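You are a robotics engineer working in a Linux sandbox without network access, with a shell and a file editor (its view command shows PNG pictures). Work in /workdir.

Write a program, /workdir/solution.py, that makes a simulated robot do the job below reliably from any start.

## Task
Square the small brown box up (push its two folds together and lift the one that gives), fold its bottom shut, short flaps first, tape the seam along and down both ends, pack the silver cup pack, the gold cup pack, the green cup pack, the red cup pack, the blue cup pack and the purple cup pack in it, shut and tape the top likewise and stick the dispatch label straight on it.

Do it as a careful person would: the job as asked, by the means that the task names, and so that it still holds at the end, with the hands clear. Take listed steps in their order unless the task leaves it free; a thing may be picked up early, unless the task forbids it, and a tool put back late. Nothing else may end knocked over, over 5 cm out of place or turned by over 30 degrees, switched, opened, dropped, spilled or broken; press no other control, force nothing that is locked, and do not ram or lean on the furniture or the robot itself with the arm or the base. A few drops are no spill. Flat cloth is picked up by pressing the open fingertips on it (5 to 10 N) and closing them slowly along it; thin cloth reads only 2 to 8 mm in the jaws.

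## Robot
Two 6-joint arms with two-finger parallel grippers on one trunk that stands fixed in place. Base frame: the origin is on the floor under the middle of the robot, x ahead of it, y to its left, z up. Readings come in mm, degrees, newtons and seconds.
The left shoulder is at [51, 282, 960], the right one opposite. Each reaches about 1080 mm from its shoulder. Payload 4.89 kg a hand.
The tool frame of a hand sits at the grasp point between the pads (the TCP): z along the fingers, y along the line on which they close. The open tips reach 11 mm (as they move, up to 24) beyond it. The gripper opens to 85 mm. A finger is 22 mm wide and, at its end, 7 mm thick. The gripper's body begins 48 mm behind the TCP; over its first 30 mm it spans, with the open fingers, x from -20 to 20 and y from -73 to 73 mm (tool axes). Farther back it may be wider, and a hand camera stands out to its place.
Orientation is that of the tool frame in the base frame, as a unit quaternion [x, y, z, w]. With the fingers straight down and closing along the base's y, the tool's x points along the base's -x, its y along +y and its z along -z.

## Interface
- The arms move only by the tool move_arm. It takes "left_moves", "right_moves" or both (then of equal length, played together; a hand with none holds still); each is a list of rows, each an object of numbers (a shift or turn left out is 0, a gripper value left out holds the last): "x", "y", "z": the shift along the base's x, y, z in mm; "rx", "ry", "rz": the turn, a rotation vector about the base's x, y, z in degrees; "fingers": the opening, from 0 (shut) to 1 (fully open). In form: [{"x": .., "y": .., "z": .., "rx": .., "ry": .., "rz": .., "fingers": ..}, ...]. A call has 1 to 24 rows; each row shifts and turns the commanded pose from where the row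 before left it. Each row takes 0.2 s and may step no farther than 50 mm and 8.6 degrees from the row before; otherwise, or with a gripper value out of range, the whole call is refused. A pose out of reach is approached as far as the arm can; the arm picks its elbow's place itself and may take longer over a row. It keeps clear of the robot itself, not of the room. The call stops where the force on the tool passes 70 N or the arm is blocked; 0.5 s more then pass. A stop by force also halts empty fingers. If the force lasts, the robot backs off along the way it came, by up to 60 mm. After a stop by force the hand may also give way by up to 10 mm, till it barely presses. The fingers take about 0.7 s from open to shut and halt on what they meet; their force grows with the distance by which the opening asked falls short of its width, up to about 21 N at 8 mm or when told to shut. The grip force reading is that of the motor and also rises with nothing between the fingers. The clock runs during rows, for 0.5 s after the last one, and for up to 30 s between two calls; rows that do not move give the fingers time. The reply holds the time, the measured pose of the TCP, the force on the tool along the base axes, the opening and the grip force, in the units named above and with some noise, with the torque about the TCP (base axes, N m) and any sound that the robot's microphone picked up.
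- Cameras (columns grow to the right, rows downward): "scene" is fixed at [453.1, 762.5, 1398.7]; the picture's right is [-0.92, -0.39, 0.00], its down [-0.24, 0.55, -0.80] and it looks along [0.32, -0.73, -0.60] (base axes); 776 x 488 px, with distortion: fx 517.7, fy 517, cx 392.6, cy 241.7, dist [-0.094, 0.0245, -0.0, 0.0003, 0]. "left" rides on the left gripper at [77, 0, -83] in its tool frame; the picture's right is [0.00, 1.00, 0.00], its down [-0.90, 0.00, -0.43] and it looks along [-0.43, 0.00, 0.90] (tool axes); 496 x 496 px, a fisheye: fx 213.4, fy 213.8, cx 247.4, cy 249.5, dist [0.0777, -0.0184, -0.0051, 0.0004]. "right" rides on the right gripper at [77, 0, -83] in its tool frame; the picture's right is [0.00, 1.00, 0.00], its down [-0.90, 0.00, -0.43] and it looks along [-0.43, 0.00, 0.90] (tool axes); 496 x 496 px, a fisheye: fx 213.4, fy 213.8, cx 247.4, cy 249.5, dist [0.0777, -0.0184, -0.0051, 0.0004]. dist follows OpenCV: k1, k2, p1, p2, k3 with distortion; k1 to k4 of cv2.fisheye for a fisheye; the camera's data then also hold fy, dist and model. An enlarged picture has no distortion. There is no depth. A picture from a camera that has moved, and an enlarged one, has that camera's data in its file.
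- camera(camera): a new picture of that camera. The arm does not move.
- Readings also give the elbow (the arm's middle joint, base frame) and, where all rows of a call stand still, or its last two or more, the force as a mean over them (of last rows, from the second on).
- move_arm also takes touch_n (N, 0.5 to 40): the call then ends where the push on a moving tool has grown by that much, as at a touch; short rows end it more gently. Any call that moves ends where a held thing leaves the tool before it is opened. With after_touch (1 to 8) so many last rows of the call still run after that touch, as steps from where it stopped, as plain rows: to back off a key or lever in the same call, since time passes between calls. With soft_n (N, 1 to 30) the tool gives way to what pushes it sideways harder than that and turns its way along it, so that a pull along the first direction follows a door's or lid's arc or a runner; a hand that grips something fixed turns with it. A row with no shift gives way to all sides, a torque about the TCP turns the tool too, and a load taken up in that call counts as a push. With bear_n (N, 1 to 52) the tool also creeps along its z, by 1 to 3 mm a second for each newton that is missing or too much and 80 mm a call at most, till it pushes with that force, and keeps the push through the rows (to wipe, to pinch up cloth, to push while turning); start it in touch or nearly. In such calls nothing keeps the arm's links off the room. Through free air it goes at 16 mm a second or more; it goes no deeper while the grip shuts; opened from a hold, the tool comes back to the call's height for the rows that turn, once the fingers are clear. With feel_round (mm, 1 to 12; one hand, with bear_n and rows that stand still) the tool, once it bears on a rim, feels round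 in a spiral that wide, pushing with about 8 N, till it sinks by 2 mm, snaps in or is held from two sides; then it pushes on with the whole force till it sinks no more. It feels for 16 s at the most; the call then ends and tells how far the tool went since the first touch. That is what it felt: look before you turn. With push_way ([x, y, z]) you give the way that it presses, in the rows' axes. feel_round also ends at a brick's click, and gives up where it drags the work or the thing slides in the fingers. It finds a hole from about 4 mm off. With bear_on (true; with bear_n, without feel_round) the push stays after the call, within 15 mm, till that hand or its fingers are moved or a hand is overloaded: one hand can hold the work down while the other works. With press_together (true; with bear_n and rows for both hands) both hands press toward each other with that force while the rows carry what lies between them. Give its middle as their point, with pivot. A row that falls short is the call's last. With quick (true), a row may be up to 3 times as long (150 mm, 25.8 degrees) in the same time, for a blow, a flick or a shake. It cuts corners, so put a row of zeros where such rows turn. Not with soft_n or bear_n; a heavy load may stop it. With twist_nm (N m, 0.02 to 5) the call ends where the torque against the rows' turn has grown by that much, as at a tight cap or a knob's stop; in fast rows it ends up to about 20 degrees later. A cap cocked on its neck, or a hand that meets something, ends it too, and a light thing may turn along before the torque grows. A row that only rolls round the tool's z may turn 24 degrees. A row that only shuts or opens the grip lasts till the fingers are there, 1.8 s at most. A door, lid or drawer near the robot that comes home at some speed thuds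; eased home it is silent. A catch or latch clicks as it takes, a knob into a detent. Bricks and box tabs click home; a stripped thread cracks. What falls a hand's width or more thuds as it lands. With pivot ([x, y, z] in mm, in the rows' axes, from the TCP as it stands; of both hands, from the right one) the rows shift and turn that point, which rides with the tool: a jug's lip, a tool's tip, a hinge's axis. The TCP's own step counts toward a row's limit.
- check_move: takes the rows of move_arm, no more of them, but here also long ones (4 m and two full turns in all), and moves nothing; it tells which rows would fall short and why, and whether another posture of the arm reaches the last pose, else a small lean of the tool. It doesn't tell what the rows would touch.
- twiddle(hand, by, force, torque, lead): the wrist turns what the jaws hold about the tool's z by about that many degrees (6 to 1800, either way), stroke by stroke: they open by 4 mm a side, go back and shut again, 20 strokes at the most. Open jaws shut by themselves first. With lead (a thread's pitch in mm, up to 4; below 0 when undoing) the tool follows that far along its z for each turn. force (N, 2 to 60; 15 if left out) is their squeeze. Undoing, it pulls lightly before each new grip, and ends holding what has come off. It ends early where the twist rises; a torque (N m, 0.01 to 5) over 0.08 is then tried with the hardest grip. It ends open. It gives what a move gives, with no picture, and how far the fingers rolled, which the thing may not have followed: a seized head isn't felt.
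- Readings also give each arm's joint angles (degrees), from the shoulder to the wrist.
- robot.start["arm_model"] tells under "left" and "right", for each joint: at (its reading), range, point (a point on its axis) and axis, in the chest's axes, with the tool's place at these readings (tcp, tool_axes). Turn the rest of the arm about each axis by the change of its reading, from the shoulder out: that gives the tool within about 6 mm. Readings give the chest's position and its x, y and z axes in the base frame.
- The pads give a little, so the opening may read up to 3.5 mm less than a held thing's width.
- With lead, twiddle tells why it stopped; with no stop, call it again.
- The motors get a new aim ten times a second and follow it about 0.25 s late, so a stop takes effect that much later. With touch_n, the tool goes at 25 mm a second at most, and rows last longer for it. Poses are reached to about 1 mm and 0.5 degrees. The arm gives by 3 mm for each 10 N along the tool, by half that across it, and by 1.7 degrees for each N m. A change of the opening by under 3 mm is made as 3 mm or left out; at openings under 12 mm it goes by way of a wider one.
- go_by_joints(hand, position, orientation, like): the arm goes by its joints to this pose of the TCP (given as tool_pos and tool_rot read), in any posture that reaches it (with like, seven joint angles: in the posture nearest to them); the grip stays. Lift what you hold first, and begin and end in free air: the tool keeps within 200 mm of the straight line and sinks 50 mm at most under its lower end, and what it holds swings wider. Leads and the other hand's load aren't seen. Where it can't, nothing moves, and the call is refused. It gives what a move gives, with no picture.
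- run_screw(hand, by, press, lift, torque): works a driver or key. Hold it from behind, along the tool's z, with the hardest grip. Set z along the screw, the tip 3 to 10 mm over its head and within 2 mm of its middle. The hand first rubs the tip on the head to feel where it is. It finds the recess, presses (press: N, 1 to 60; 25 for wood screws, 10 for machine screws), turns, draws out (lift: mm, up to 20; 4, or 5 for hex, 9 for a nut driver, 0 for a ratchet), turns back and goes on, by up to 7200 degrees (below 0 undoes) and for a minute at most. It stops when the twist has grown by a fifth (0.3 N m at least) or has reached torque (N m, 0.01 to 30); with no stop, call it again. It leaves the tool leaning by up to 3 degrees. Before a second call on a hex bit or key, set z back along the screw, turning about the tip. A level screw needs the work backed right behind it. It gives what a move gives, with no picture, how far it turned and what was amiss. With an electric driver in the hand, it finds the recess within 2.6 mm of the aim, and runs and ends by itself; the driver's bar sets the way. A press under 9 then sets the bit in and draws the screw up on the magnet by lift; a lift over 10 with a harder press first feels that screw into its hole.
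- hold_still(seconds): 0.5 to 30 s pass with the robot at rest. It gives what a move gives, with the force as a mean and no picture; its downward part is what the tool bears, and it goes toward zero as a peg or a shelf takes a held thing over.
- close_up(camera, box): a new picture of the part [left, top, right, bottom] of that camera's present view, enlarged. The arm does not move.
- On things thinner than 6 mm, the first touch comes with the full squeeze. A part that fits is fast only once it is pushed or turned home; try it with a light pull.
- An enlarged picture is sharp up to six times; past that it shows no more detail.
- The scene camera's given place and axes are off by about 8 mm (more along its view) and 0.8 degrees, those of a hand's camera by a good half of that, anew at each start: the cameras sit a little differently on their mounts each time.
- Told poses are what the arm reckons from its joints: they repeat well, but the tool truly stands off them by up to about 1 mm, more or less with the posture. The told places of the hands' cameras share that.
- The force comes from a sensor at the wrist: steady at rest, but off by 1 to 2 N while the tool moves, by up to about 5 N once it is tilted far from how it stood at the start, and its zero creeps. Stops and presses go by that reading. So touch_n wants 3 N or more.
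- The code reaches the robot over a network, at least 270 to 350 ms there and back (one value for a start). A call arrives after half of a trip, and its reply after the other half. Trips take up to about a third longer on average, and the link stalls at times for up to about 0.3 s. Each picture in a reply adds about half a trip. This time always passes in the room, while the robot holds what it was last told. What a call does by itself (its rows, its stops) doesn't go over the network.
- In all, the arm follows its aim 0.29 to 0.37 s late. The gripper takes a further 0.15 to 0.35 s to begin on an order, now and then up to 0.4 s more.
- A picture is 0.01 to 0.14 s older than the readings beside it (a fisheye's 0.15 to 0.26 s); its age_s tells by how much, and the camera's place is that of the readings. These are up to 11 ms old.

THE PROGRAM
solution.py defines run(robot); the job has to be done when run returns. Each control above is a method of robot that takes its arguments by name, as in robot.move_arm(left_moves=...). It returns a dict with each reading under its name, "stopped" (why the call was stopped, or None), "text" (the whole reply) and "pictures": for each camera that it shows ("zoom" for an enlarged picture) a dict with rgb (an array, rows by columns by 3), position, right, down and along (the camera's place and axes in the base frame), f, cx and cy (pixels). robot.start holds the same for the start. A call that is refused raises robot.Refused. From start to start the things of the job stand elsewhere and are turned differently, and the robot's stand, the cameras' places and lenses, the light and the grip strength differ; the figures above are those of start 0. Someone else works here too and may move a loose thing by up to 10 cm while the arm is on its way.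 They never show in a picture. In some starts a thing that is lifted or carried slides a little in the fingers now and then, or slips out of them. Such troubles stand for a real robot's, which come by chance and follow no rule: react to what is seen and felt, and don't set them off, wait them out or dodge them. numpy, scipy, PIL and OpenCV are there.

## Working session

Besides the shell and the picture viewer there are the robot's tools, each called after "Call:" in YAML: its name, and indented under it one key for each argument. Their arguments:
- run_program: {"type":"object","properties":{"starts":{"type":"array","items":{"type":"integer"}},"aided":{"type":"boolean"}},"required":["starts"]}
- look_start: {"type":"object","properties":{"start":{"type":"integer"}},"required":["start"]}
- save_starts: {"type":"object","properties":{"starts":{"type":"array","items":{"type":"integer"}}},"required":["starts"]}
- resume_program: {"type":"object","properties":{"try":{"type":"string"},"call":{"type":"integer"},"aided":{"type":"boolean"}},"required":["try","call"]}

Start 0 reads:
time_s: 0.0
left_tool_pos: [645.1, 248.5, 1062.4]
left_tool_rot: [0.001, 1.0, 0.0, 0.001]
left_contact_force: [0.0, 0.0, 0.0]
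left_ft_torque: [0.0, 0.0, 0.0]
left_gripper_width: 85.0
left_grip_force: 0.0
left_joint angles: [3.6, 14.7, 0.0, 85.1, 99.9, 90.0, 3.6]
left_elbow: [166.9, 406.0, 1370.7]
right_tool_pos: [562.4, -308.0, 1095.5]
right_tool_rot: [0.001, 1.0, 0.001, 0.0]
right_contact_force: [0.0, 0.0, 0.0]
right_ft_torque: [0.0, 0.0, 0.0]
right_gripper_width: 85.0
right_grip_force: 0.0
right_joint angles: [-2.5, 1.0, 0.0, 95.9, 97.0, 89.9, -2.5]
right_elbow: [68.0, -413.1, 1385.0]
chest position: [-0.1, -0.1, 960.0]
chest axes: [[1.0, 0.0, 0.0], [0.0, 1.0, 0.0], [0.0, 0.0, 1.0]]
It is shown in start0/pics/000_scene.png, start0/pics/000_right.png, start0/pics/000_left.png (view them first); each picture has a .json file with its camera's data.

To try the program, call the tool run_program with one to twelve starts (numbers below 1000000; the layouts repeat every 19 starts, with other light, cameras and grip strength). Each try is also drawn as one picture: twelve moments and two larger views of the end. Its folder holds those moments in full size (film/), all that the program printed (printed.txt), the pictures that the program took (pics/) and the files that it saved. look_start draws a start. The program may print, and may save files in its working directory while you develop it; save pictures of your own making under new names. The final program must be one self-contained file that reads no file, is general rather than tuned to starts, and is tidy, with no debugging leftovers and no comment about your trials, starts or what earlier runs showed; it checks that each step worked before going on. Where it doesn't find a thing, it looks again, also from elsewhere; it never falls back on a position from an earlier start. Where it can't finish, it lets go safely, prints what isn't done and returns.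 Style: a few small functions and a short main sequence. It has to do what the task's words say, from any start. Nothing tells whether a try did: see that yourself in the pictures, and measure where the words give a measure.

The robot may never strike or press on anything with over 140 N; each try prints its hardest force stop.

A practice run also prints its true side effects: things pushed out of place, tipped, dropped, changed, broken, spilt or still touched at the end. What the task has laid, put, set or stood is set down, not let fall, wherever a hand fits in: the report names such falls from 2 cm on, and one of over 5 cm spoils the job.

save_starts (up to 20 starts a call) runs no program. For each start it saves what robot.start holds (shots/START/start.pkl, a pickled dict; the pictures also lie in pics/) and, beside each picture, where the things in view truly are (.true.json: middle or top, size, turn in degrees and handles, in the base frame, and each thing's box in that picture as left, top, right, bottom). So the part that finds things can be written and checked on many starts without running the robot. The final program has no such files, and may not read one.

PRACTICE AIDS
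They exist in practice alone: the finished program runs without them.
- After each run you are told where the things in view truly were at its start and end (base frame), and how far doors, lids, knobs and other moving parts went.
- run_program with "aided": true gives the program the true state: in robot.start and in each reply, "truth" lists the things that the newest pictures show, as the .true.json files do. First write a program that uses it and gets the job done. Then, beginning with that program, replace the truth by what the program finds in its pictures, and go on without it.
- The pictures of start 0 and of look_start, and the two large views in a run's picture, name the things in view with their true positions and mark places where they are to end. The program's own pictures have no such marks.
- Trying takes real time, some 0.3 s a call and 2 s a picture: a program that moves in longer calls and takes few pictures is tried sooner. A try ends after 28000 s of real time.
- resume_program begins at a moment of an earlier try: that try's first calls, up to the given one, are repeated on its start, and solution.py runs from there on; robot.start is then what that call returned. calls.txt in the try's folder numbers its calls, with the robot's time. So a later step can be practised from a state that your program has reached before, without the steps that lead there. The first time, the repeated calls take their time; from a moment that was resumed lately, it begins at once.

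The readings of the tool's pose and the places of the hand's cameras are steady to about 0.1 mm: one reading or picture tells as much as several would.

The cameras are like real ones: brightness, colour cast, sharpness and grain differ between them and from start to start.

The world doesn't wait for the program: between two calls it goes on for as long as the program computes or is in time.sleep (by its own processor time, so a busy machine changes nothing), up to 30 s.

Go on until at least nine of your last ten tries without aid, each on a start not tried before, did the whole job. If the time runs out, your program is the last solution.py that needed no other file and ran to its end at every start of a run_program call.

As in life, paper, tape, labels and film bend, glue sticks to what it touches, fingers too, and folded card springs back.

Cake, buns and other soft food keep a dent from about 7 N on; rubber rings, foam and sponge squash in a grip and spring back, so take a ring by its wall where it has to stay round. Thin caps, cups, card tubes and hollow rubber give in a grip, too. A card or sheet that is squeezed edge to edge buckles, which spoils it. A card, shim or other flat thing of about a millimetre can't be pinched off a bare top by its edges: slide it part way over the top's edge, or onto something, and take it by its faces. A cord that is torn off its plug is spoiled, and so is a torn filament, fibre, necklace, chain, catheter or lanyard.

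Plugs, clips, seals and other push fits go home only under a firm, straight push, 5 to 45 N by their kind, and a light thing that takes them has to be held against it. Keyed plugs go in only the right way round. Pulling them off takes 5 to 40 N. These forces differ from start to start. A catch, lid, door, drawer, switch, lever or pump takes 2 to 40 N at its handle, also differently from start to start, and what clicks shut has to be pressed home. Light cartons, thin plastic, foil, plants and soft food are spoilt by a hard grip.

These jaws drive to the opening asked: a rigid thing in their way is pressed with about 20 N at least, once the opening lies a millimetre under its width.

```bash
cd /workdir; ls -laR . | head -50; cat start0/pics/*.json; nproc; free -g; python3 -V
```

```text
.:
total 16
drwxr-xr-x  4 agent agent 4096 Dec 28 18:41 .
drwxr-xr-x 22 root  root  4096 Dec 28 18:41 ..
drwxr-xr-x  2 agent agent 4096 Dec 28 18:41 pics
drwxr-xr-x  3 agent agent 4096 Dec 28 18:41 start0

./pics:
total 8
drwxr-xr-x 2 agent agent 4096 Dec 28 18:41 .
drwxr-xr-x 4 agent agent 4096 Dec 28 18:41 ..

./start0:
total 12
drwxr-xr-x 3 agent agent 4096 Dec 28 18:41 .
drwxr-xr-x 4 agent agent 4096 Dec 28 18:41 ..
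drwxr-xr-x 2 agent agent 4096 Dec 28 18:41 pics

./start0/pics:
total 1068
drwxr-xr-x 2 agent agent   4096 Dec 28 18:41 .
drwxr-xr-x 3 agent agent   4096 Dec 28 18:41 ..
-rw-r--r-- 1 agent agent    268 Jan  1  1970 000_left.json
-rw-r--r-- 1 agent agent 299855 Jan  1  1970 000_left.png
-rw-r--r-- 1 agent agent    268 Jan  1  1970 000_right.json
-rw-r--r-- 1 agent agent 306148 Jan  1  1970 000_right.png
-rw-r--r-- 1 agent agent    271 Jan  1  1970 000_scene.json
-rw-r--r-- 1 agent agent 462727 Jan  1  1970 000_scene.png
{"position": [567.4, 247.9, 1145.2], "right": [0.0024, 1.0, 0.0027], "down": [0.902, -0.0033, 0.4319], "along": [0.4319, 0.0015, -0.902], "f": 213.4, "cx": 247.4, "cy": 249.5, "fy": 213.8, "dist": [0.0777, -0.0184, -0.0051, 0.0004], "model": "fisheye", "age_s": 0.259}{"position": [485.0, -308.3, 1177.9], "right": [0.0024, 1.0, 0.0038], "down": [0.9023, -0.0038, 0.431], "along": [0.431, 0.0023, -0.9023], "f": 213.4, "cx": 247.4, "cy": 249.5, "fy": 213.8, "dist": [0.0777, -0.0184, -0.0051, 0.0004], "model": "fisheye", "age_s": 0.21}{"position": [453.1, 762.5, 1398.7], "right": [-0.9187, -0.3949, 0.0], "down": [-0.2373, 0.552, -0.7993], "along": [0.3157, -0.7344, -0.6009], "f": 517.7, "cx": 392.6, "cy": 241.7, "fy": 517.0, "dist": [-0.094, 0.0245, -0.0, 0.0003, 0], "model": "radial", "age_s": 0.066}2
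               total        used        free      shared  buff/cache   available
Mem:               3           0           3           0           0           3
Swap:              0           0           0
Python 3.13.15
```

View /workdir/start0/pics/000_scene.png

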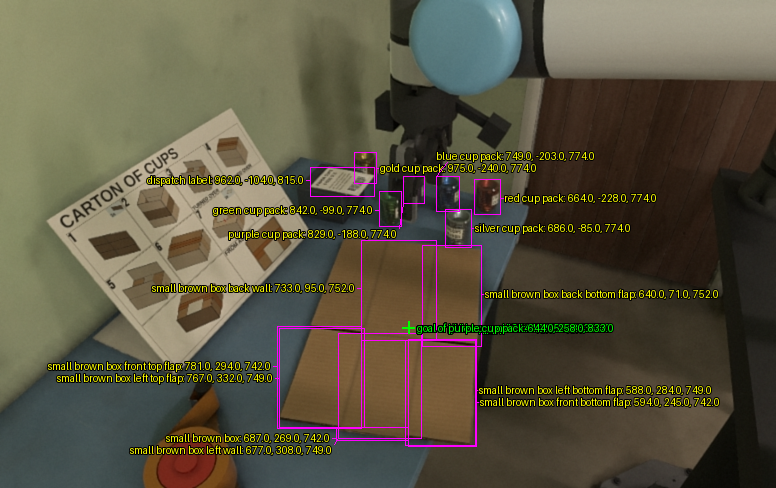

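View /workdir/start0/pics/000_left.png

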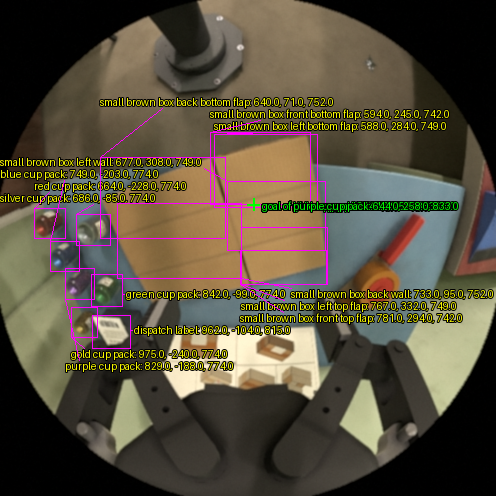

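View /workdir/start0/pics/000_right.png

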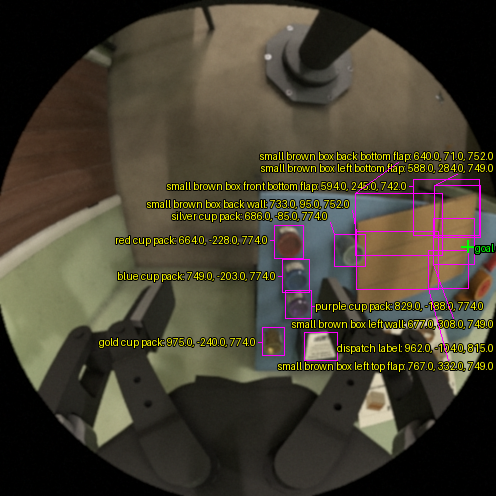

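Call:
save_starts:
  starts: [0,1,2,3,4,5,6,7,8,9,10,11,12,13,14,15,16,17,18]

```text
shots/0: start.pkl, pics/000_scene.true.json, pics/000_right.true.json, pics/000_left.true.json
shots/1: start.pkl, pics/000_scene.true.json, pics/000_right.true.json, pics/000_left.true.json
shots/2: start.pkl, pics/000_scene.true.json, pics/000_right.true.json, pics/000_left.true.json
shots/3: start.pkl, pics/000_scene.true.json, pics/000_right.true.json, pics/000_left.true.json
shots/4: start.pkl, pics/000_scene.true.json, pics/000_right.true.json, pics/000_left.true.json
shots/5: start.pkl, pics/000_scene.true.json, pics/000_right.true.json, pics/000_left.true.json
shots/6: start.pkl, pics/000_scene.true.json, pics/000_right.true.json, pics/000_left.true.json
shots/7: start.pkl, pics/000_scene.true.json, pics/000_right.true.json, pics/000_left.true.json
shots/8: start.pkl, pics/000_scene.true.json, pics/000_right.true.json, pics/000_left.true.json
shots/9: start.pkl, pics/000_scene.true.json, pics/000_right.true.json, pics/000_left.true.json
shots/10: start.pkl, pics/000_scene.true.json, pics/000_right.true.json, pics/000_left.true.json
shots/11: start.pkl, pics/000_scene.true.json, pics/000_right.true.json, pics/000_left.true.json
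shots/12: start.pkl, pics/000_scene.true.json, pics/000_right.true.json, pics/000_left.true.json
shots/13: start.pkl, pics/000_scene.true.json, pics/000_right.true.json, pics/000_left.true.json
shots/14: start.pkl, pics/000_scene.true.json, pics/000_right.true.json, pics/000_left.true.json
shots/15: start.pkl, pics/000_scene.true.json, pics/000_right.true.json, pics/000_left.true.json
shots/16: start.pkl, pics/000_scene.true.json, pics/000_right.true.json, pics/000_left.true.json
shots/17: start.pkl, pics/000_scene.true.json, pics/000_right.true.json, pics/000_left.true.json
shots/18: start.pkl, pics/000_scene.true.json, pics/000_right.true.json, pics/000_left.true.json
```

```bash
cd /workdir; ls -R shots/0; cat shots/0/pics/000_scene.true.json; echo; python3 -c "
import pickle
d=pickle.load(open('shots/0/start.pkl','rb'))
for k,v in d.items():
    if k=='pictures':
        for c,p in v.items(): print(c,{a:(b if a!='rgb' else b.shape) for a,b in p.items()})
    else: print(k,v)
"; pip list 2>/dev/null
```

```text
shots/0:
pics
start.pkl

shots/0/pics:
000_left.json
000_left.png
000_left.true.json
000_right.json
000_right.png
000_right.true.json
000_scene.json
000_scene.png
000_scene.true.json
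{"time_s": 0.0, "things": [{"name": "small brown box", "centre": [687.0, 269.0, 742.0], "size": [260.0, 101.0, 4.0], "yaw": -75.0, "tilt": 0, "foot_top_z": [740.0, 743.0], "box": [336, 427, 408, 440]}, {"name": "silver cup pack", "centre": [686.0, -85.0, 774.0], "size": [52.0, 52.0, 68.0], "yaw": 174.0, "tilt": 0, "foot_top_z": [740.0, 808.0], "box": [445, 209, 471, 247]}, {"name": "small brown box inside", "top": [644.0, 258.0, 833.0], "size": [248.0, 168.0], "yaw": -75.0}, {"name": "gold cup pack", "centre": [975.0, -240.0, 774.0], "size": [52.0, 52.0, 68.0], "yaw": 172.0, "tilt": 0, "foot_top_z": [740.0, 808.0], "box": [354, 152, 376, 183]}, {"name": "green cup pack", "centre": [842.0, -99.0, 774.0], "size": [52.0, 52.0, 68.0], "yaw": -93.0, "tilt": 0, "foot_top_z": [740.0, 808.0], "box": [379, 191, 401, 226]}, {"name": "red cup pack", "centre": [664.0, -228.0, 774.0], "size": [52.0, 52.0, 68.0], "yaw": -95.0, "tilt": 0, "foot_top_z": [740.0, 808.0], "box": [474, 179, 500, 214]}, {"name": "blue cup pack", "centre": [749.0, -203.0, 774.0], "size": [52.0, 52.0, 68.0], "yaw": -81.0, "tilt": 0, "foot_top_z": [740.0, 808.0], "box": [436, 176, 459, 211]}, {"name": "purple cup pack", "centre": [829.0, -188.0, 774.0], "size": [52.0, 52.0, 68.0], "yaw": -62.0, "tilt": 0, "foot_top_z": [740.0, 808.0], "box": [403, 176, 424, 203]}, {"name": "dispatch label", "centre": [962.0, -104.0, 815.0], "size": [91.0, 114.0, 0.0], "yaw": -86.0, "tilt": 0, "foot_top_z": [814.0, 816.0], "box": [310, 167, 374, 196]}, {"name": "small brown box left bottom flap", "centre": [588.0, 284.0, 749.0], "handles": [[559.0, 247.0, 750.0]], "moves": "turns", "axis": [0.26, -0.97, 0.03], "pivot": [632.0, 296.0, 749.0], "now": 0.0, "shut_open": [90.0, 0.0], "box": [405, 340, 475, 445]}, {"name": "small brown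 box left wall", "centre": [677.0, 308.0, 749.0], "moves": "turns", "axis": [-0.97, -0.26, 0.0], "pivot": [700.0, 221.0, 750.0], "now": 2.0, "shut_open": [90.0, 0.0], "box": [338, 333, 421, 438]}, {"name": "small brown box front bottom flap", "centre": [594.0, 245.0, 742.0], "handles": [[547.0, 276.0, 742.0]], "moves": "turns", "axis": [-0.26, 0.97, 0.0], "pivot": [638.0, 256.0, 742.0], "now": 0.0, "shut_open": [90.0, 0.0], "box": [408, 339, 476, 446]}, {"name": "small brown box left top flap", "centre": [767.0, 332.0, 749.0], "handles": [[803.0, 341.0, 749.0]], "moves": "turns", "axis": [-0.26, 0.97, -0.03], "pivot": [722.0, 320.0, 749.0], "now": 0.0, "shut_open": [90.0, 0.0], "box": [279, 328, 364, 427]}, {"name": "small brown box front top flap", "centre": [781.0, 294.0, 742.0], "handles": [[817.0, 303.0, 742.0]], "moves": "turns", "axis": [0.26, -0.97, 0.0], "pivot": [736.0, 282.0, 742.0], "now": 0.0, "shut_open": [90.0, 0.0], "box": [277, 326, 361, 428]}, {"name": "small brown box back wall", "centre": [733.0, 95.0, 752.0], "moves": "turns", "axis": [-0.97, -0.26, 0.0], "pivot": [767.0, -30.0, 750.0], "now": 178.0, "shut_open": [90.0, 0.0], "box": [361, 240, 436, 340]}, {"name": "small brown box back bottom flap", "centre": [640.0, 71.0, 752.0], "handles": [[615.0, 20.0, 752.0]], "moves": "turns", "axis": [0.26, -0.97, 0.0], "pivot": [684.0, 82.0, 752.0], "now": 0.0, "shut_open": [90.0, 0.0], "box": [422, 245, 481, 346]}]}
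stopped None
text time_s: 0.0
left_tool_pos: [645.1, 248.5, 1062.4]
left_tool_rot: [0.001, 1.0, 0.0, 0.001]
left_contact_force: [0.0, 0.0, 0.0]
left_ft_torque: [0.0, 0.0, 0.0]
left_gripper_width: 85.0
left_grip_force: 0.0
left_joint angles: [3.6, 14.7, 0.0, 85.1, 99.9, 90.0, 3.6]
left_elbow: [166.9, 406.0, 1370.7]
right_tool_pos: [562.4, -308.0, 1095.5]
right_tool_rot: [0.001, 1.0, 0.001, 0.0]
right_contact_force: [0.0, 0.0, 0.0]
right_ft_torque: [0.0, 0.0, 0.0]
right_gripper_width: 85.0
right_grip_force: 0.0
right_joint angles: [-2.5, 1.0, 0.0, 95.9, 97.0, 89.9, -2.5]
right_elbow: [68.0, -413.1, 1385.0]
chest position: [-0.1, -0.1, 960.0]
chest axes: [[1.0, 0.0, 0.0], [0.0, 1.0, 0.0], [0.0, 0.0, 1.0]]
time_s 0.0
left_tool_pos [645.1, 248.5, 1062.4]
left_tool_rot [0.001, 1.0, 0.0, 0.001]
left_contact_force [0.0, 0.0, 0.0]
left_ft_torque [0.0, 0.0, 0.0]
left_gripper_width 85.0
left_grip_force 0.0
left_joint angles [3.6, 14.7, 0.0, 85.1, 99.9, 90.0, 3.6]
left_elbow [166.9, 406.0, 1370.7]
right_tool_pos [562.4, -308.0, 1095.5]
right_tool_rot [0.001, 1.0, 0.001, 0.0]
right_contact_force [0.0, 0.0, 0.0]
right_ft_torque [0.0, 0.0, 0.0]
right_gripper_width 85.0
right_grip_force 0.0
right_joint angles [-2.5, 1.0, 0.0, 95.9, 97.0, 89.9, -2.5]
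right_elbow [68.0, -413.1, 1385.0]
chest position [-0.1, -0.1, 960.0]
chest axes [[1.0, 0.0, 0.0], [0.0, 1.0, 0.0], [0.0, 0.0, 1.0]]
scene {'position': array([ 453.1,  762.5, 1398.7]), 'right': array([-0.9187, -0.3949,  0.    ]), 'down': array([-0.2373,  0.552 , -0.7993]), 'along': array([ 0.3157, -0.7344, -0.6009]), 'f': 517.7, 'cx': 392.6, 'cy': 241.7, 'fy': 517.0, 'dist': array([-0.094 ,  0.0245, -0.    ,  0.0003,  0.    ]), 'model': 'radial', 'age_s': 0.066, 'rgb': (488, 776, 3)}
right {'position': array([ 485. , -308.3, 1177.9]), 'right': array([0.0024, 1.    , 0.0038]), 'down': array([ 0.9023, -0.0038,  0.431 ]), 'along': array([ 0.431 ,  0.0023, -0.9023]), 'f': 213.4, 'cx': 247.4, 'cy': 249.5, 'fy': 213.8, 'dist': array([ 0.0777, -0.0184, -0.0051,  0.0004]), 'model': 'fisheye', 'age_s': 0.21, 'rgb': (496, 496, 3)}
left {'position': array([ 567.4,  247.9, 1145.2]), 'right': array([0.0024, 1.    , 0.0027]), 'down': array([ 0.902 , -0.0033,  0.4319]), 'along': array([ 0.4319,  0.0015, -0.902 ]), 'f': 213.4, 'cx': 247.4, 'cy': 249.5, 'fy': 213.8, 'dist': array([ 0.0777, -0.0184, -0.0051,  0.0004]), 'model': 'fisheye', 'age_s': 0.259, 'rgb': (496, 496, 3)}
arm_model {'left': {'at': [3.63, 14.71, 0.0, 85.08, 99.89, 89.99, 3.57], 'range': [[-170.0, 170.0], [-95.0, 112.0], [0.0, 0.0], [2.0, 164.0], [-66.0, 273.0], [-170.0, 170.0], [-175.0, 175.0]], 'point': [[60.0, 420.0, 0.0], [51.3, 282.3, 0.0], [51.3, 282.3, 0.0], [167.3, 406.2, 411.1], [552.8, 381.7, 344.4], [544.8, 255.0, 344.4], [644.7, 248.6, 244.5]], 'axis': [[0.0, 0.0, -1.0], [0.0633, 0.998, 0.0], [0.0, 0.0, 0.0], [0.0633, 0.998, 0.0], [-0.0633, -0.998, 0.0], [0.998, -0.0633, 0.0017], [-0.0017, 0.0003, 1.0]], 'slides': [False, False, False, False, False, False, False], 'tcp': [645.0, 248.6, 102.5], 'tool_axes': [[-1.0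, 0.0011, -0.0017], [0.0011, 1.0, -0.0003], [0.0017, -0.0003, -1.0]]}, 'right': {'at': [-2.55, 1.02, 0.0, 95.91, 96.98, 89.95, -2.49], 'range': [[-170.0, 170.0], [-95.0, 112.0], [0.0, 0.0], [2.0, 164.0], [-66.0, 273.0], [-170.0, 170.0], [-175.0, 175.0]], 'point': [[60.0, -420.0, 0.0], [66.1, -282.1, 0.0], [66.1, -282.1, 0.0], [67.9, -413.3, 424.9], [456.6, -430.6, 377.6], [462.3, -303.8, 377.6], [562.3, -308.1, 277.7]], 'axis': [[0.0, 0.0, 1.0], [0.0445, 0.999, 0.0], [0.0, 0.0, 0.0], [0.0445, 0.999, 0.0], [-0.0445, -0.999, 0.0], [-0.999, 0.0445, -0.0008], [0.0009, 0.0009, -1.0]], 'slides': [False, False, False, False, False, False, False], 'tcp': [562.4, -308.0, 135.6], 'tool_axes': [[-1.0, 0.001, -0.0009], [0.0009, 1.0, 0.0009], [0.0009, 0.0009, -1.0]]}}
```

```bash
cd /workdir; python3 -c "
import json,glob
for s in range(19):
    T={}
    for c in ['scene','left','right']:
        for t in json.load(open(f'shots/{s}/pics/000_{c}.true.json'))['things']:
            T[t['name']]=t
    print('==',s)
    for n,t in T.items():
        if 'flap' in n or 'wall' in n: 
            if s<2: print('  ',n,{k:v for k,v in t.items() if k not in('name','box')})
            continue
        print('  ',n,t.get('centre',t.get('top')),t['size'],t['yaw'],t.get('foot_top_z'))
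"
python3 -c "
from PIL import Image
import numpy as np
ims=[Image.open(f'/workdir/shots/{s}/pics/000_scene.png').convert('RGB') for s in range(19)]
for k in range(0,19,6):
    W=Image.new('RGB',(776*2,488*3))
    for i,im in enumerate(ims[k:k+6]): W.paste(im,((i%2)*776,(i//2)*488))
    W.save(f'/tmp/m{k}.png')
"
```

```text
== 0
   small brown box [687.0, 269.0, 742.0] [260.0, 101.0, 4.0] -75.0 [740.0, 743.0]
   silver cup pack [686.0, -85.0, 774.0] [52.0, 52.0, 68.0] 174.0 [740.0, 808.0]
   small brown box inside [644.0, 258.0, 833.0] [248.0, 168.0] -75.0 None
   gold cup pack [975.0, -240.0, 774.0] [52.0, 52.0, 68.0] 172.0 [740.0, 808.0]
   green cup pack [842.0, -99.0, 774.0] [52.0, 52.0, 68.0] -93.0 [740.0, 808.0]
   red cup pack [664.0, -228.0, 774.0] [52.0, 52.0, 68.0] -95.0 [740.0, 808.0]
   blue cup pack [749.0, -203.0, 774.0] [52.0, 52.0, 68.0] -81.0 [740.0, 808.0]
   purple cup pack [829.0, -188.0, 774.0] [52.0, 52.0, 68.0] -62.0 [740.0, 808.0]
   dispatch label [962.0, -104.0, 815.0] [91.0, 114.0, 0.0] -86.0 [814.0, 816.0]
   small brown box left bottom flap {'centre': [588.0, 284.0, 749.0], 'handles': [[559.0, 247.0, 750.0]], 'moves': 'turns', 'axis': [0.26, -0.97, 0.03], 'pivot': [632.0, 296.0, 749.0], 'now': 0.0, 'shut_open': [90.0, 0.0]}
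   small brown box left wall {'centre': [677.0, 308.0, 749.0], 'moves': 'turns', 'axis': [-0.97, -0.26, 0.0], 'pivot': [700.0, 221.0, 750.0], 'now': 2.0, 'shut_open': [90.0, 0.0]}
   small brown box front bottom flap {'centre': [594.0, 245.0, 742.0], 'handles': [[547.0, 276.0, 742.0]], 'moves': 'turns', 'axis': [-0.26, 0.97, 0.0], 'pivot': [638.0, 256.0, 742.0], 'now': 0.0, 'shut_open': [90.0, 0.0]}
   small brown box left top flap {'centre': [767.0, 332.0, 749.0], 'handles': [[803.0, 341.0, 749.0]], 'moves': 'turns', 'axis': [-0.26, 0.97, -0.03], 'pivot': [722.0, 320.0, 749.0], 'now': 0.0, 'shut_open': [90.0, 0.0]}
   small brown box front top flap {'centre': [781.0, 294.0, 742.0], 'handles': [[817.0, 303.0, 742.0]], 'moves': 'turns', 'axis': [0.26, -0.97, 0.0], 'pivot': [736.0, 282.0, 742.0], 'now': 0.0, 'shut_open': [90.0, 0.0]}
   small brown box back wall {'centre': [733.0, 95.0, 752.0], 'moves': 'turns', 'axis': [-0.97, -0.26, 0.0], 'pivot': [767.0, -30.0, 750.0], 'now': 178.0, 'shut_open': [90.0, 0.0]}
   small brown box back bottom flap {'centre': [640.0, 71.0, 752.0], 'handles': [[615.0, 20.0, 752.0]], 'moves': 'turns', 'axis': [0.26, -0.97, 0.0], 'pivot': [684.0, 82.0, 752.0], 'now': 0.0, 'shut_open': [90.0, 0.0]}
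== 1
   small brown box [765.0, 290.0, 742.0] [260.0, 101.0, 4.0] -90.0 [740.0, 743.0]
   silver cup pack [615.0, -101.0, 774.0] [52.0, 52.0, 68.0] -43.0 [740.0, 808.0]
   small brown box inside [720.0, 290.0, 833.0] [248.0, 168.0] -90.0 None
   gold cup pack [734.0, -74.0, 774.0] [52.0, 52.0, 68.0] -174.0 [740.0, 808.0]
   green cup pack [830.0, -95.0, 774.0] [52.0, 52.0, 68.0] -81.0 [740.0, 808.0]
   red cup pack [652.0, -217.0, 774.0] [52.0, 52.0, 68.0] -124.0 [740.0, 808.0]
   blue cup pack [813.0, -228.0, 774.0] [52.0, 52.0, 68.0] 87.0 [740.0, 808.0]
   purple cup pack [910.0, -250.0, 774.0] [52.0, 52.0, 68.0] -121.0 [740.0, 808.0]
   dispatch label [940.0, -130.0, 815.0] [91.0, 114.0, 0.0] -90.0 [814.0, 816.0]
   small brown box back bottom flap {'centre': [669.0, 110.0, 752.0], 'handles': [[631.0, 68.0, 752.0]], 'moves': 'turns', 'axis': [0.0, -1.0, 0.0], 'pivot': [714.0, 110.0, 752.0], 'now': 0.0, 'shut_open': [90.0, 0.0]}
   small brown box front bottom flap {'centre': [669.0, 290.0, 742.0], 'handles': [[631.0, 332.0, 742.0]], 'moves': 'turns', 'axis': [0.0, 1.0, 0.0], 'pivot': [714.0, 290.0, 742.0], 'now': 0.0, 'shut_open': [90.0, 0.0]}
   small brown box left bottom flap {'centre': [673.0, 330.0, 749.0], 'handles': [[635.0, 301.0, 750.0]], 'moves': 'turns', 'axis': [0.0, -1.0, 0.03], 'pivot': [718.0, 330.0, 749.0], 'now': 0.0, 'shut_open': [90.0, 0.0]}
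   small brown box right bottom flap {'centre': [673.0, 70.0, 745.0], 'handles': [[635.0, 99.0, 744.0]], 'moves': 'turns', 'axis': [0.0, 1.0, -0.03], 'pivot': [718.0, 70.0, 745.0], 'now': -0.0, 'shut_open': [90.0, 0.0]}
   small brown box back wall {'centre': [765.0, 110.0, 752.0], 'moves': 'turns', 'axis': [-1.0, 0.0, 0.0], 'pivot': [765.0, -20.0, 750.0], 'now': 178.0, 'shut_open': [90.0, 0.0]}
   small brown box left wall {'centre': [765.0, 330.0, 749.0], 'moves': 'turns', 'axis': [-1.0, 0.0, 0.0], 'pivot': [765.0, 240.0, 750.0], 'now': 2.0, 'shut_open': [90.0, 0.0]}
   label feeder [966.0, -130.0, 777.0] [120.0, 118.0, 75.0] -90.0 [740.0, 815.0]
== 2
   small brown box [693.0, 362.0, 742.0] [260.0, 101.0, 4.0] -85.0 [740.0, 743.0]
   silver cup pack [624.0, -11.0, 774.0] [52.0, 52.0, 68.0] 15.0 [740.0, 808.0]
   small brown box inside [649.0, 358.0, 833.0] [248.0, 168.0] -85.0 None
   gold cup pack [708.0, -19.0, 774.0] [52.0, 52.0, 68.0] -41.0 [740.0, 808.0]
   green cup pack [827.0, -28.0, 774.0] [52.0, 52.0, 68.0] 57.0 [740.0, 808.0]
   red cup pack [611.0, -173.0, 774.0] [52.0, 52.0, 68.0] 141.0 [740.0, 808.0]
   blue cup pack [721.0, -110.0, 774.0] [52.0, 52.0, 68.0] 126.0 [740.0, 808.0]
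   purple cup pack [811.0, -124.0, 774.0] [52.0, 52.0, 68.0] -24.0 [740.0, 808.0]
   dispatch label [971.0, -72.0, 815.0] [91.0, 114.0, 0.0] -70.0 [814.0, 816.0]
== 3
   small brown box [765.0, 290.0, 742.0] [260.0, 101.0, 4.0] -90.0 [740.0, 743.0]
   silver cup pack [612.0, -75.0, 774.0] [52.0, 52.0, 68.0] -142.0 [740.0, 808.0]
   small brown box inside [720.0, 290.0, 833.0] [248.0, 168.0] -90.0 None
   gold cup pack [745.0, -95.0, 774.0] [52.0, 52.0, 68.0] -90.0 [740.0, 808.0]
   green cup pack [824.0, -76.0, 774.0] [52.0, 52.0, 68.0] 84.0 [740.0, 808.0]
   red cup pack [670.0, -216.0, 774.0] [52.0, 52.0, 68.0] -145.0 [740.0, 808.0]
   blue cup pack [913.0, -230.0, 774.0] [52.0, 52.0, 68.0] -174.0 [740.0, 808.0]
   purple cup pack [777.0, -171.0, 774.0] [52.0, 52.0, 68.0] -98.0 [740.0, 808.0]
   dispatch label [940.0, -130.0, 815.0] [91.0, 114.0, 0.0] -90.0 [814.0, 816.0]
== 4
   silver cup pack [676.0, -17.0, 774.0] [52.0, 52.0, 68.0] 63.0 [740.0, 808.0]
   small brown box inside [718.0, 320.0, 833.0] [248.0, 168.0] -95.0 None
   gold cup pack [778.0, -77.0, 774.0] [52.0, 52.0, 68.0] 128.0 [740.0, 808.0]
   green cup pack [902.0, -61.0, 774.0] [52.0, 52.0, 68.0] 72.0 [740.0, 808.0]
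   red cup pack [680.0, -104.0, 774.0] [52.0, 52.0, 68.0] -158.0 [740.0, 808.0]
   blue cup pack [709.0, -189.0, 774.0] [52.0, 52.0, 68.0] 58.0 [740.0, 808.0]
   purple cup pack [873.0, -148.0, 774.0] [52.0, 52.0, 68.0] -121.0 [740.0, 808.0]
   dispatch label [1044.0, -36.0, 815.0] [91.0, 114.0, 0.0] -115.0 [814.0, 816.0]
== 5
   small brown box [752.0, 251.0, 742.0] [260.0, 101.0, 4.0] -90.0 [740.0, 743.0]
   silver cup pack [703.0, -103.0, 774.0] [52.0, 52.0, 68.0] -166.0 [740.0, 808.0]
   small brown box inside [707.0, 251.0, 833.0] [248.0, 168.0] -90.0 None
   gold cup pack [838.0, -208.0, 774.0] [52.0, 52.0, 68.0] 6.0 [740.0, 808.0]
   green cup pack [844.0, -101.0, 774.0] [52.0, 52.0, 68.0] -126.0 [740.0, 808.0]
   red cup pack [675.0, -177.0, 774.0] [52.0, 52.0, 68.0] -2.0 [740.0, 808.0]
   blue cup pack [740.0, -262.0, 774.0] [52.0, 52.0, 68.0] -75.0 [740.0, 808.0]
   purple cup pack [838.0, -293.0, 774.0] [52.0, 52.0, 68.0] -32.0 [740.0, 808.0]
   dispatch label [1008.0, -129.0, 815.0] [91.0, 114.0, 0.0] -85.0 [814.0, 816.0]
== 6
   small brown box [765.0, 290.0, 742.0] [260.0, 101.0, 4.0] -90.0 [740.0, 743.0]
   silver cup pack [679.0, -92.0, 774.0] [52.0, 52.0, 68.0] -90.0 [740.0, 808.0]
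   small brown box inside [720.0, 290.0, 833.0] [248.0, 168.0] -90.0 None
   gold cup pack [745.0, -95.0, 774.0] [52.0, 52.0, 68.0] -90.0 [740.0, 808.0]
   green cup pack [854.0, -76.0, 774.0] [52.0, 52.0, 68.0] -6.0 [740.0, 808.0]
   red cup pack [607.0, -210.0, 774.0] [52.0, 52.0, 68.0] 135.0 [740.0, 808.0]
   blue cup pack [738.0, -208.0, 774.0] [52.0, 52.0, 68.0] 12.0 [740.0, 808.0]
   purple cup pack [872.0, -250.0, 774.0] [52.0, 52.0, 68.0] -6.0 [740.0, 808.0]
   dispatch label [940.0, -130.0, 815.0] [91.0, 114.0, 0.0] -90.0 [814.0, 816.0]
== 7
   small brown box [765.0, 290.0, 742.0] [260.0, 101.0, 4.0] -90.0 [740.0, 743.0]
   silver cup pack [660.0, -95.0, 774.0] [52.0, 52.0, 68.0] -99.0 [740.0, 808.0]
   small brown box inside [720.0, 290.0, 833.0] [248.0, 168.0] -90.0 None
   gold cup pack [747.0, -85.0, 774.0] [52.0, 52.0, 68.0] 149.0 [740.0, 808.0]
   green cup pack [865.0, -61.0, 774.0] [52.0, 52.0, 68.0] -81.0 [740.0, 808.0]
   red cup pack [624.0, -207.0, 774.0] [52.0, 52.0, 68.0] 36.0 [740.0, 808.0]
   blue cup pack [744.0, -206.0, 774.0] [52.0, 52.0, 68.0] -19.0 [740.0, 808.0]
   purple cup pack [825.0, -215.0, 774.0] [52.0, 52.0, 68.0] -81.0 [740.0, 808.0]
   dispatch label [940.0, -130.0, 815.0] [91.0, 114.0, 0.0] -90.0 [814.0, 816.0]
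== 8
   small brown box [800.0, 281.0, 742.0] [260.0, 101.0, 4.0] -105.0 [740.0, 743.0]
   silver cup pack [717.0, -67.0, 774.0] [52.0, 52.0, 68.0] 119.0 [740.0, 808.0]
   small brown box inside [757.0, 293.0, 833.0] [248.0, 168.0] -105.0 None
   gold cup pack [763.0, -253.0, 774.0] [52.0, 52.0, 68.0] -83.0 [740.0, 808.0]
   green cup pack [822.0, -76.0, 774.0] [52.0, 52.0, 68.0] -58.0 [740.0, 808.0]
   red cup pack [641.0, -173.0, 774.0] [52.0, 52.0, 68.0] 134.0 [740.0, 808.0]
   blue cup pack [780.0, -174.0, 774.0] [52.0, 52.0, 68.0] -89.0 [740.0, 808.0]
   purple cup pack [883.0, -223.0, 774.0] [52.0, 52.0, 68.0] -179.0 [740.0, 808.0]
   dispatch label [992.0, -115.0, 815.0] [91.0, 114.0, 0.0] -65.0 [814.0, 816.0]
== 9
   small brown box [771.0, 325.0, 742.0] [260.0, 101.0, 4.0] -97.0 [740.0, 743.0]
   silver cup pack [704.0, -60.0, 774.0] [52.0, 52.0, 68.0] -145.0 [740.0, 808.0]
   small brown box inside [727.0, 330.0, 833.0] [248.0, 168.0] -97.0 None
   gold cup pack [789.0, -72.0, 774.0] [52.0, 52.0, 68.0] -81.0 [740.0, 808.0]
   green cup pack [907.0, -69.0, 774.0] [52.0, 52.0, 68.0] -82.0 [740.0, 808.0]
   red cup pack [712.0, -161.0, 774.0] [52.0, 52.0, 68.0] -114.0 [740.0, 808.0]
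   blue cup pack [815.0, -154.0, 774.0] [52.0, 52.0, 68.0] 159.0 [740.0, 808.0]
   purple cup pack [895.0, -155.0, 774.0] [52.0, 52.0, 68.0] 9.0 [740.0, 808.0]
   dispatch label [1019.0, -60.0, 815.0] [91.0, 114.0, 0.0] -81.0 [814.0, 816.0]
== 10
   small brown box [811.0, 244.0, 742.0] [260.0, 101.0, 4.0] -106.0 [740.0, 743.0]
   silver cup pack [671.0, -139.0, 774.0] [52.0, 52.0, 68.0] -7.0 [740.0, 808.0]
   small brown box inside [768.0, 256.0, 833.0] [248.0, 168.0] -106.0 None
   gold cup pack [897.0, -177.0, 774.0] [52.0, 52.0, 68.0] -128.0 [740.0, 808.0]
   green cup pack [674.0, -264.0, 774.0] [52.0, 52.0, 68.0] -154.0 [740.0, 808.0]
   red cup pack [906.0, -275.0, 774.0] [52.0, 52.0, 68.0] -102.0 [740.0, 808.0]
   blue cup pack [803.0, -262.0, 774.0] [52.0, 52.0, 68.0] -86.0 [740.0, 808.0]
   purple cup pack [769.0, -183.0, 774.0] [52.0, 52.0, 68.0] 3.0 [740.0, 808.0]
   dispatch label [1019.0, -190.0, 815.0] [91.0, 114.0, 0.0] -77.0 [814.0, 816.0]
== 11
   small brown box [728.0, 224.0, 742.0] [260.0, 101.0, 4.0] -85.0 [740.0, 743.0]
   silver cup pack [700.0, -181.0, 774.0] [52.0, 52.0, 68.0] -50.0 [740.0, 808.0]
   small brown box inside [684.0, 220.0, 833.0] [248.0, 168.0] -85.0 None
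   gold cup pack [794.0, -181.0, 774.0] [52.0, 52.0, 68.0] -104.0 [740.0, 808.0]
   green cup pack [787.0, -273.0, 774.0] [52.0, 52.0, 68.0] -151.0 [740.0, 808.0]
   red cup pack [695.0, -271.0, 774.0] [52.0, 52.0, 68.0] 6.0 [740.0, 808.0]
   blue cup pack [876.0, -214.0, 774.0] [52.0, 52.0, 68.0] -175.0 [740.0, 808.0]
   purple cup pack [886.0, -288.0, 774.0] [52.0, 52.0, 68.0] -176.0 [740.0, 808.0]
   dispatch label [1004.0, -177.0, 815.0] [91.0, 114.0, 0.0] -69.0 [814.0, 816.0]
== 12
   small brown box [762.0, 245.0, 742.0] [260.0, 101.0, 4.0] -68.0 [740.0, 743.0]
   silver cup pack [670.0, -156.0, 774.0] [52.0, 52.0, 68.0] -97.0 [740.0, 808.0]
   small brown box inside [720.0, 229.0, 833.0] [248.0, 168.0] -68.0 None
   gold cup pack [761.0, -145.0, 774.0] [52.0, 52.0, 68.0] -101.0 [740.0, 808.0]
   green cup pack [864.0, -121.0, 774.0] [52.0, 52.0, 68.0] 147.0 [740.0, 808.0]
   red cup pack [691.0, -241.0, 774.0] [52.0, 52.0, 68.0] 31.0 [740.0, 808.0]
   blue cup pack [778.0, -228.0, 774.0] [52.0, 52.0, 68.0] -166.0 [740.0, 808.0]
   purple cup pack [888.0, -278.0, 774.0] [52.0, 52.0, 68.0] -91.0 [740.0, 808.0]
   dispatch label [1037.0, -180.0, 815.0] [91.0, 114.0, 0.0] -62.0 [814.0, 816.0]
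== 13
   small brown box [811.0, 254.0, 742.0] [260.0, 101.0, 4.0] -101.0 [740.0, 743.0]
   silver cup pack [647.0, -120.0, 774.0] [52.0, 52.0, 68.0] -156.0 [740.0, 808.0]
   small brown box inside [767.0, 263.0, 833.0] [248.0, 168.0] -101.0 None
   gold cup pack [787.0, -117.0, 774.0] [52.0, 52.0, 68.0] 142.0 [740.0, 808.0]
   green cup pack [882.0, -278.0, 774.0] [52.0, 52.0, 68.0] -168.0 [740.0, 808.0]
   red cup pack [679.0, -233.0, 774.0] [52.0, 52.0, 68.0] -51.0 [740.0, 808.0]
   blue cup pack [773.0, -232.0, 774.0] [52.0, 52.0, 68.0] -74.0 [740.0, 808.0]
   purple cup pack [945.0, -40.0, 774.0] [52.0, 52.0, 68.0] 83.0 [740.0, 808.0]
   dispatch label [993.0, -183.0, 815.0] [91.0, 114.0, 0.0] -79.0 [814.0, 816.0]
== 14
   silver cup pack [669.0, -92.0, 774.0] [52.0, 52.0, 68.0] -117.0 [740.0, 808.0]
   small brown box inside [716.0, 331.0, 833.0] [248.0, 168.0] -94.0 None
   gold cup pack [780.0, -52.0, 774.0] [52.0, 52.0, 68.0] -3.0 [740.0, 808.0]
   green cup pack [853.0, -52.0, 774.0] [52.0, 52.0, 68.0] 92.0 [740.0, 808.0]
   red cup pack [633.0, -219.0, 774.0] [52.0, 52.0, 68.0] -159.0 [740.0, 808.0]
   blue cup pack [715.0, -174.0, 774.0] [52.0, 52.0, 68.0] -1.0 [740.0, 808.0]
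   purple cup pack [892.0, -247.0, 774.0] [52.0, 52.0, 68.0] 12.0 [740.0, 808.0]
   dispatch label [961.0, -125.0, 815.0] [91.0, 114.0, 0.0] -66.0 [814.0, 816.0]
   label feeder [985.0, -114.0, 777.0] [120.0, 118.0, 75.0] -66.0 [740.0, 815.0]
== 15
   small brown box [755.0, 263.0, 742.0] [260.0, 101.0, 4.0] -93.0 [740.0, 743.0]
   silver cup pack [791.0, -225.0, 774.0] [52.0, 52.0, 68.0] 99.0 [740.0, 808.0]
   small brown box inside [710.0, 265.0, 833.0] [248.0, 168.0] -93.0 None
   gold cup pack [721.0, -80.0, 774.0] [52.0, 52.0, 68.0] -94.0 [740.0, 808.0]
   green cup pack [901.0, -189.0, 774.0] [52.0, 52.0, 68.0] -62.0 [740.0, 808.0]
   red cup pack [683.0, -179.0, 774.0] [52.0, 52.0, 68.0] 69.0 [740.0, 808.0]
   blue cup pack [701.0, -282.0, 774.0] [52.0, 52.0, 68.0] -15.0 [740.0, 808.0]
   purple cup pack [946.0, -273.0, 774.0] [52.0, 52.0, 68.0] -161.0 [740.0, 808.0]
   dispatch label [1061.0, -137.0, 815.0] [91.0, 114.0, 0.0] -87.0 [814.0, 816.0]
== 16
   small brown box [738.0, 287.0, 742.0] [260.0, 101.0, 4.0] -73.0 [740.0, 743.0]
   silver cup pack [715.0, -165.0, 774.0] [52.0, 52.0, 68.0] 147.0 [740.0, 808.0]
   small brown box inside [696.0, 274.0, 833.0] [248.0, 168.0] -73.0 None
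   gold cup pack [743.0, -66.0, 774.0] [52.0, 52.0, 68.0] -115.0 [740.0, 808.0]
   green cup pack [977.0, -238.0, 774.0] [52.0, 52.0, 68.0] -76.0 [740.0, 808.0]
   red cup pack [837.0, -112.0, 774.0] [52.0, 52.0, 68.0] -15.0 [740.0, 808.0]
   blue cup pack [639.0, -84.0, 774.0] [52.0, 52.0, 68.0] -174.0 [740.0, 808.0]
   purple cup pack [830.0, -206.0, 774.0] [52.0, 52.0, 68.0] -13.0 [740.0, 808.0]
   dispatch label [950.0, -127.0, 815.0] [91.0, 114.0, 0.0] -82.0 [814.0, 816.0]
== 17
   silver cup pack [650.0, -120.0, 774.0] [52.0, 52.0, 68.0] 17.0 [740.0, 808.0]
   small brown box inside [725.0, 219.0, 833.0] [248.0, 168.0] -96.0 None
   gold cup pack [743.0, -124.0, 774.0] [52.0, 52.0, 68.0] 19.0 [740.0, 808.0]
   green cup pack [824.0, -280.0, 774.0] [52.0, 52.0, 68.0] -86.0 [740.0, 808.0]
   red cup pack [644.0, -245.0, 774.0] [52.0, 52.0, 68.0] 14.0 [740.0, 808.0]
   blue cup pack [737.0, -233.0, 774.0] [52.0, 52.0, 68.0] 152.0 [740.0, 808.0]
   purple cup pack [838.0, -190.0, 774.0] [52.0, 52.0, 68.0] 93.0 [740.0, 808.0]
   dispatch label [945.0, -146.0, 815.0] [91.0, 114.0, 0.0] -88.0 [814.0, 816.0]
== 18
   silver cup pack [610.0, -33.0, 774.0] [52.0, 52.0, 68.0] -158.0 [740.0, 808.0]
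   small brown box inside [720.0, 340.0, 833.0] [248.0, 168.0] -90.0 None
   gold cup pack [745.0, -45.0, 774.0] [52.0, 52.0, 68.0] -90.0 [740.0, 808.0]
   green cup pack [847.0, -21.0, 774.0] [52.0, 52.0, 68.0] 43.0 [740.0, 808.0]
   red cup pack [684.0, -158.0, 774.0] [52.0, 52.0, 68.0] -49.0 [740.0, 808.0]
   blue cup pack [767.0, -121.0, 774.0] [52.0, 52.0, 68.0] 76.0 [740.0, 808.0]
   purple cup pack [840.0, -152.0, 774.0] [52.0, 52.0, 68.0] 84.0 [740.0, 808.0]
   dispatch label [940.0, -80.0, 815.0] [91.0, 114.0, 0.0] -90.0 [814.0, 816.0]
```

View /tmp/m0.png

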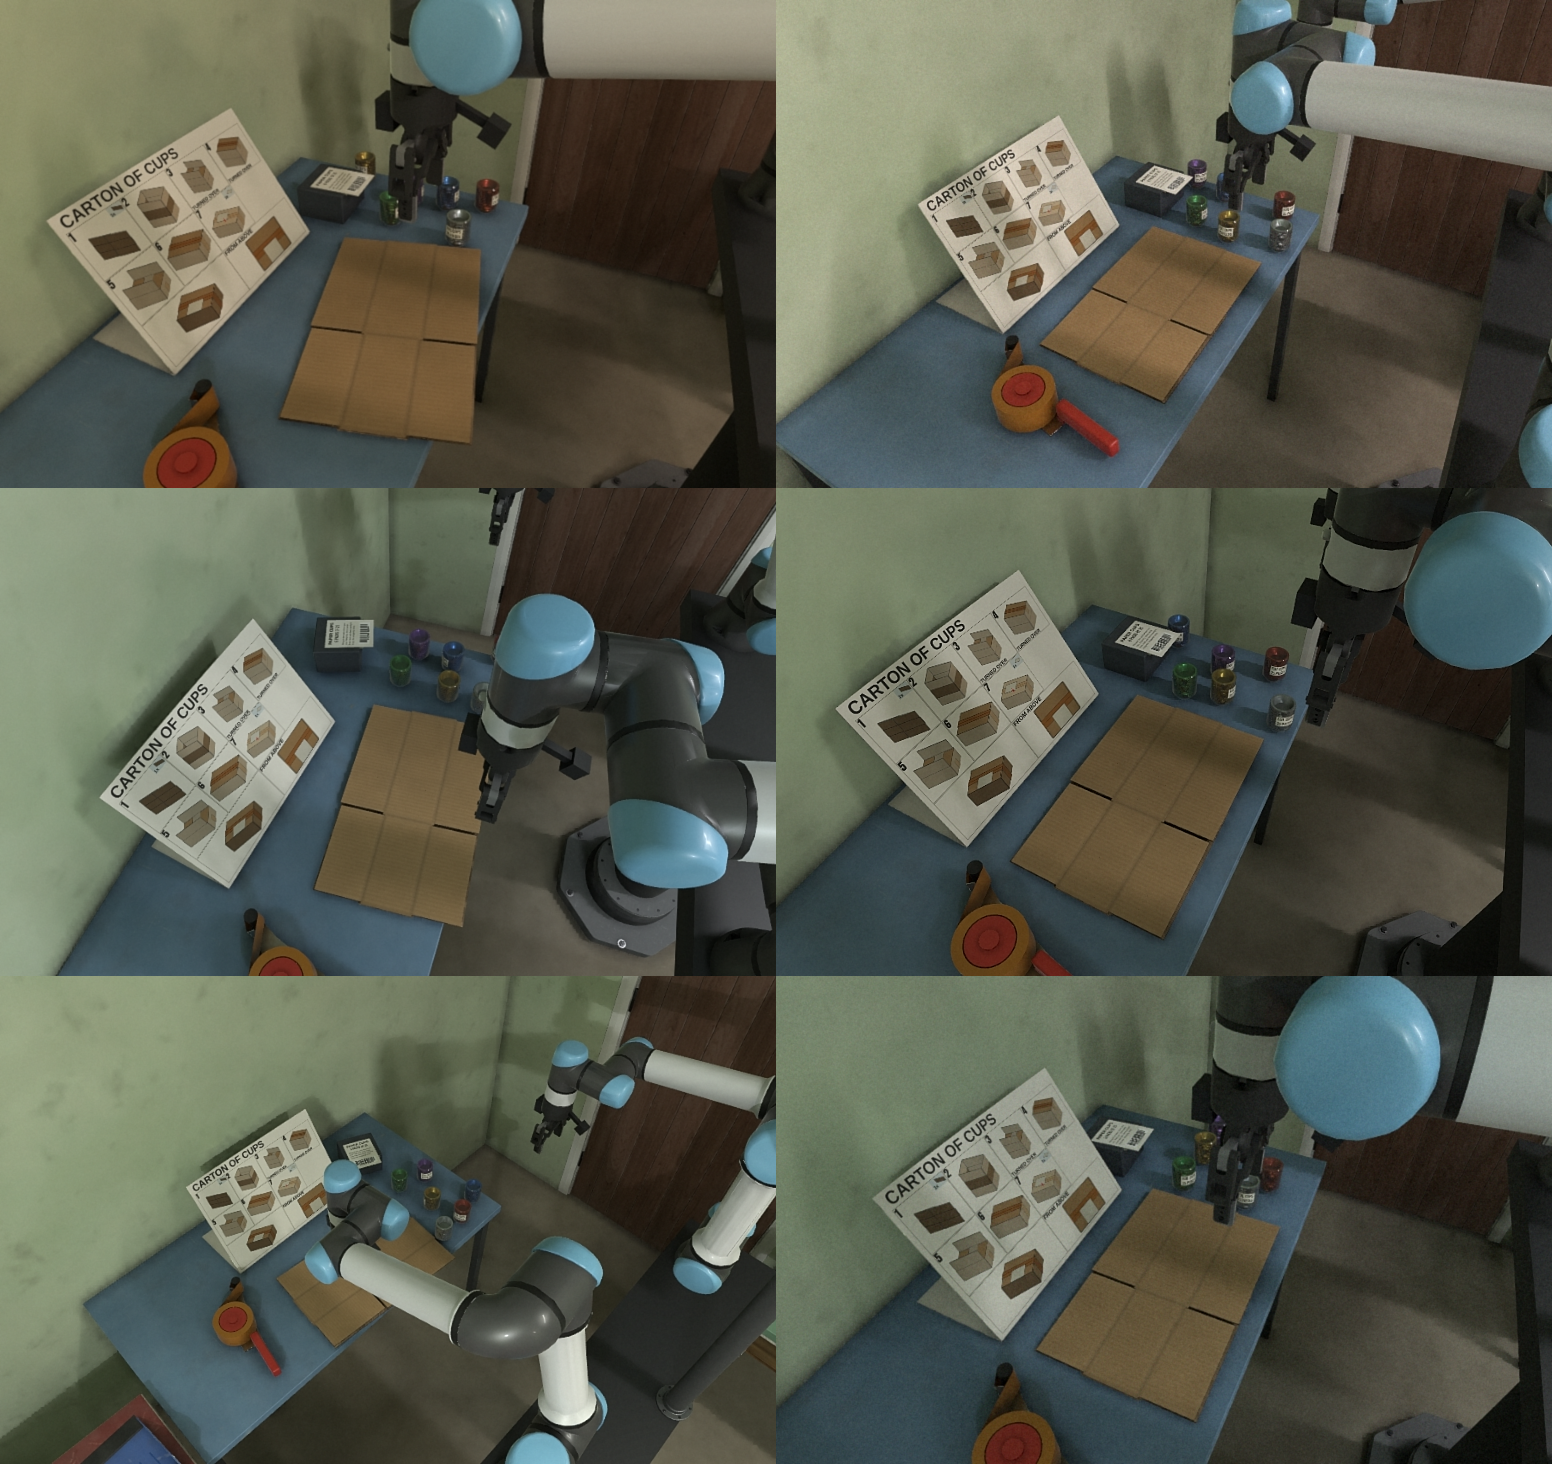

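```bash
cd /workdir; cat > solution.py <<'E'
import numpy as np, json
from PIL import Image
def sv(r,n,k='zoom'):
    Image.fromarray(np.asarray(r['pictures'][k]['rgb'])).save(n+'.png')
def run(robot):
    print(json.dumps(robot.start.get('truth')))
    r=robot.close_up(camera='scene',box=[135,105,355,340]); sv(r,'card'); print(r['text'])
    print({k:v for k,v in r['pictures']['zoom'].items() if k!='rgb'}, r['pictures']['zoom']['rgb'].shape)
    r=robot.close_up(camera='scene',box=[200,320,360,470]); sv(r,'gun')
    print(json.dumps(r.get('truth')))
    r=robot.close_up(camera='scene',box=[330,140,530,260]); sv(r,'cups')
    r=robot.move_arm(left_moves=[dict(y=40,x=5)]*8,right_moves=[dict(x=30)]*8); print(r['text']); print(r.keys(), r['pictures'].keys())
    r=robot.camera(camera='left'); print(r['text'])
    print(json.dumps(r.get('truth')))
E
```

```text
(no output)
```

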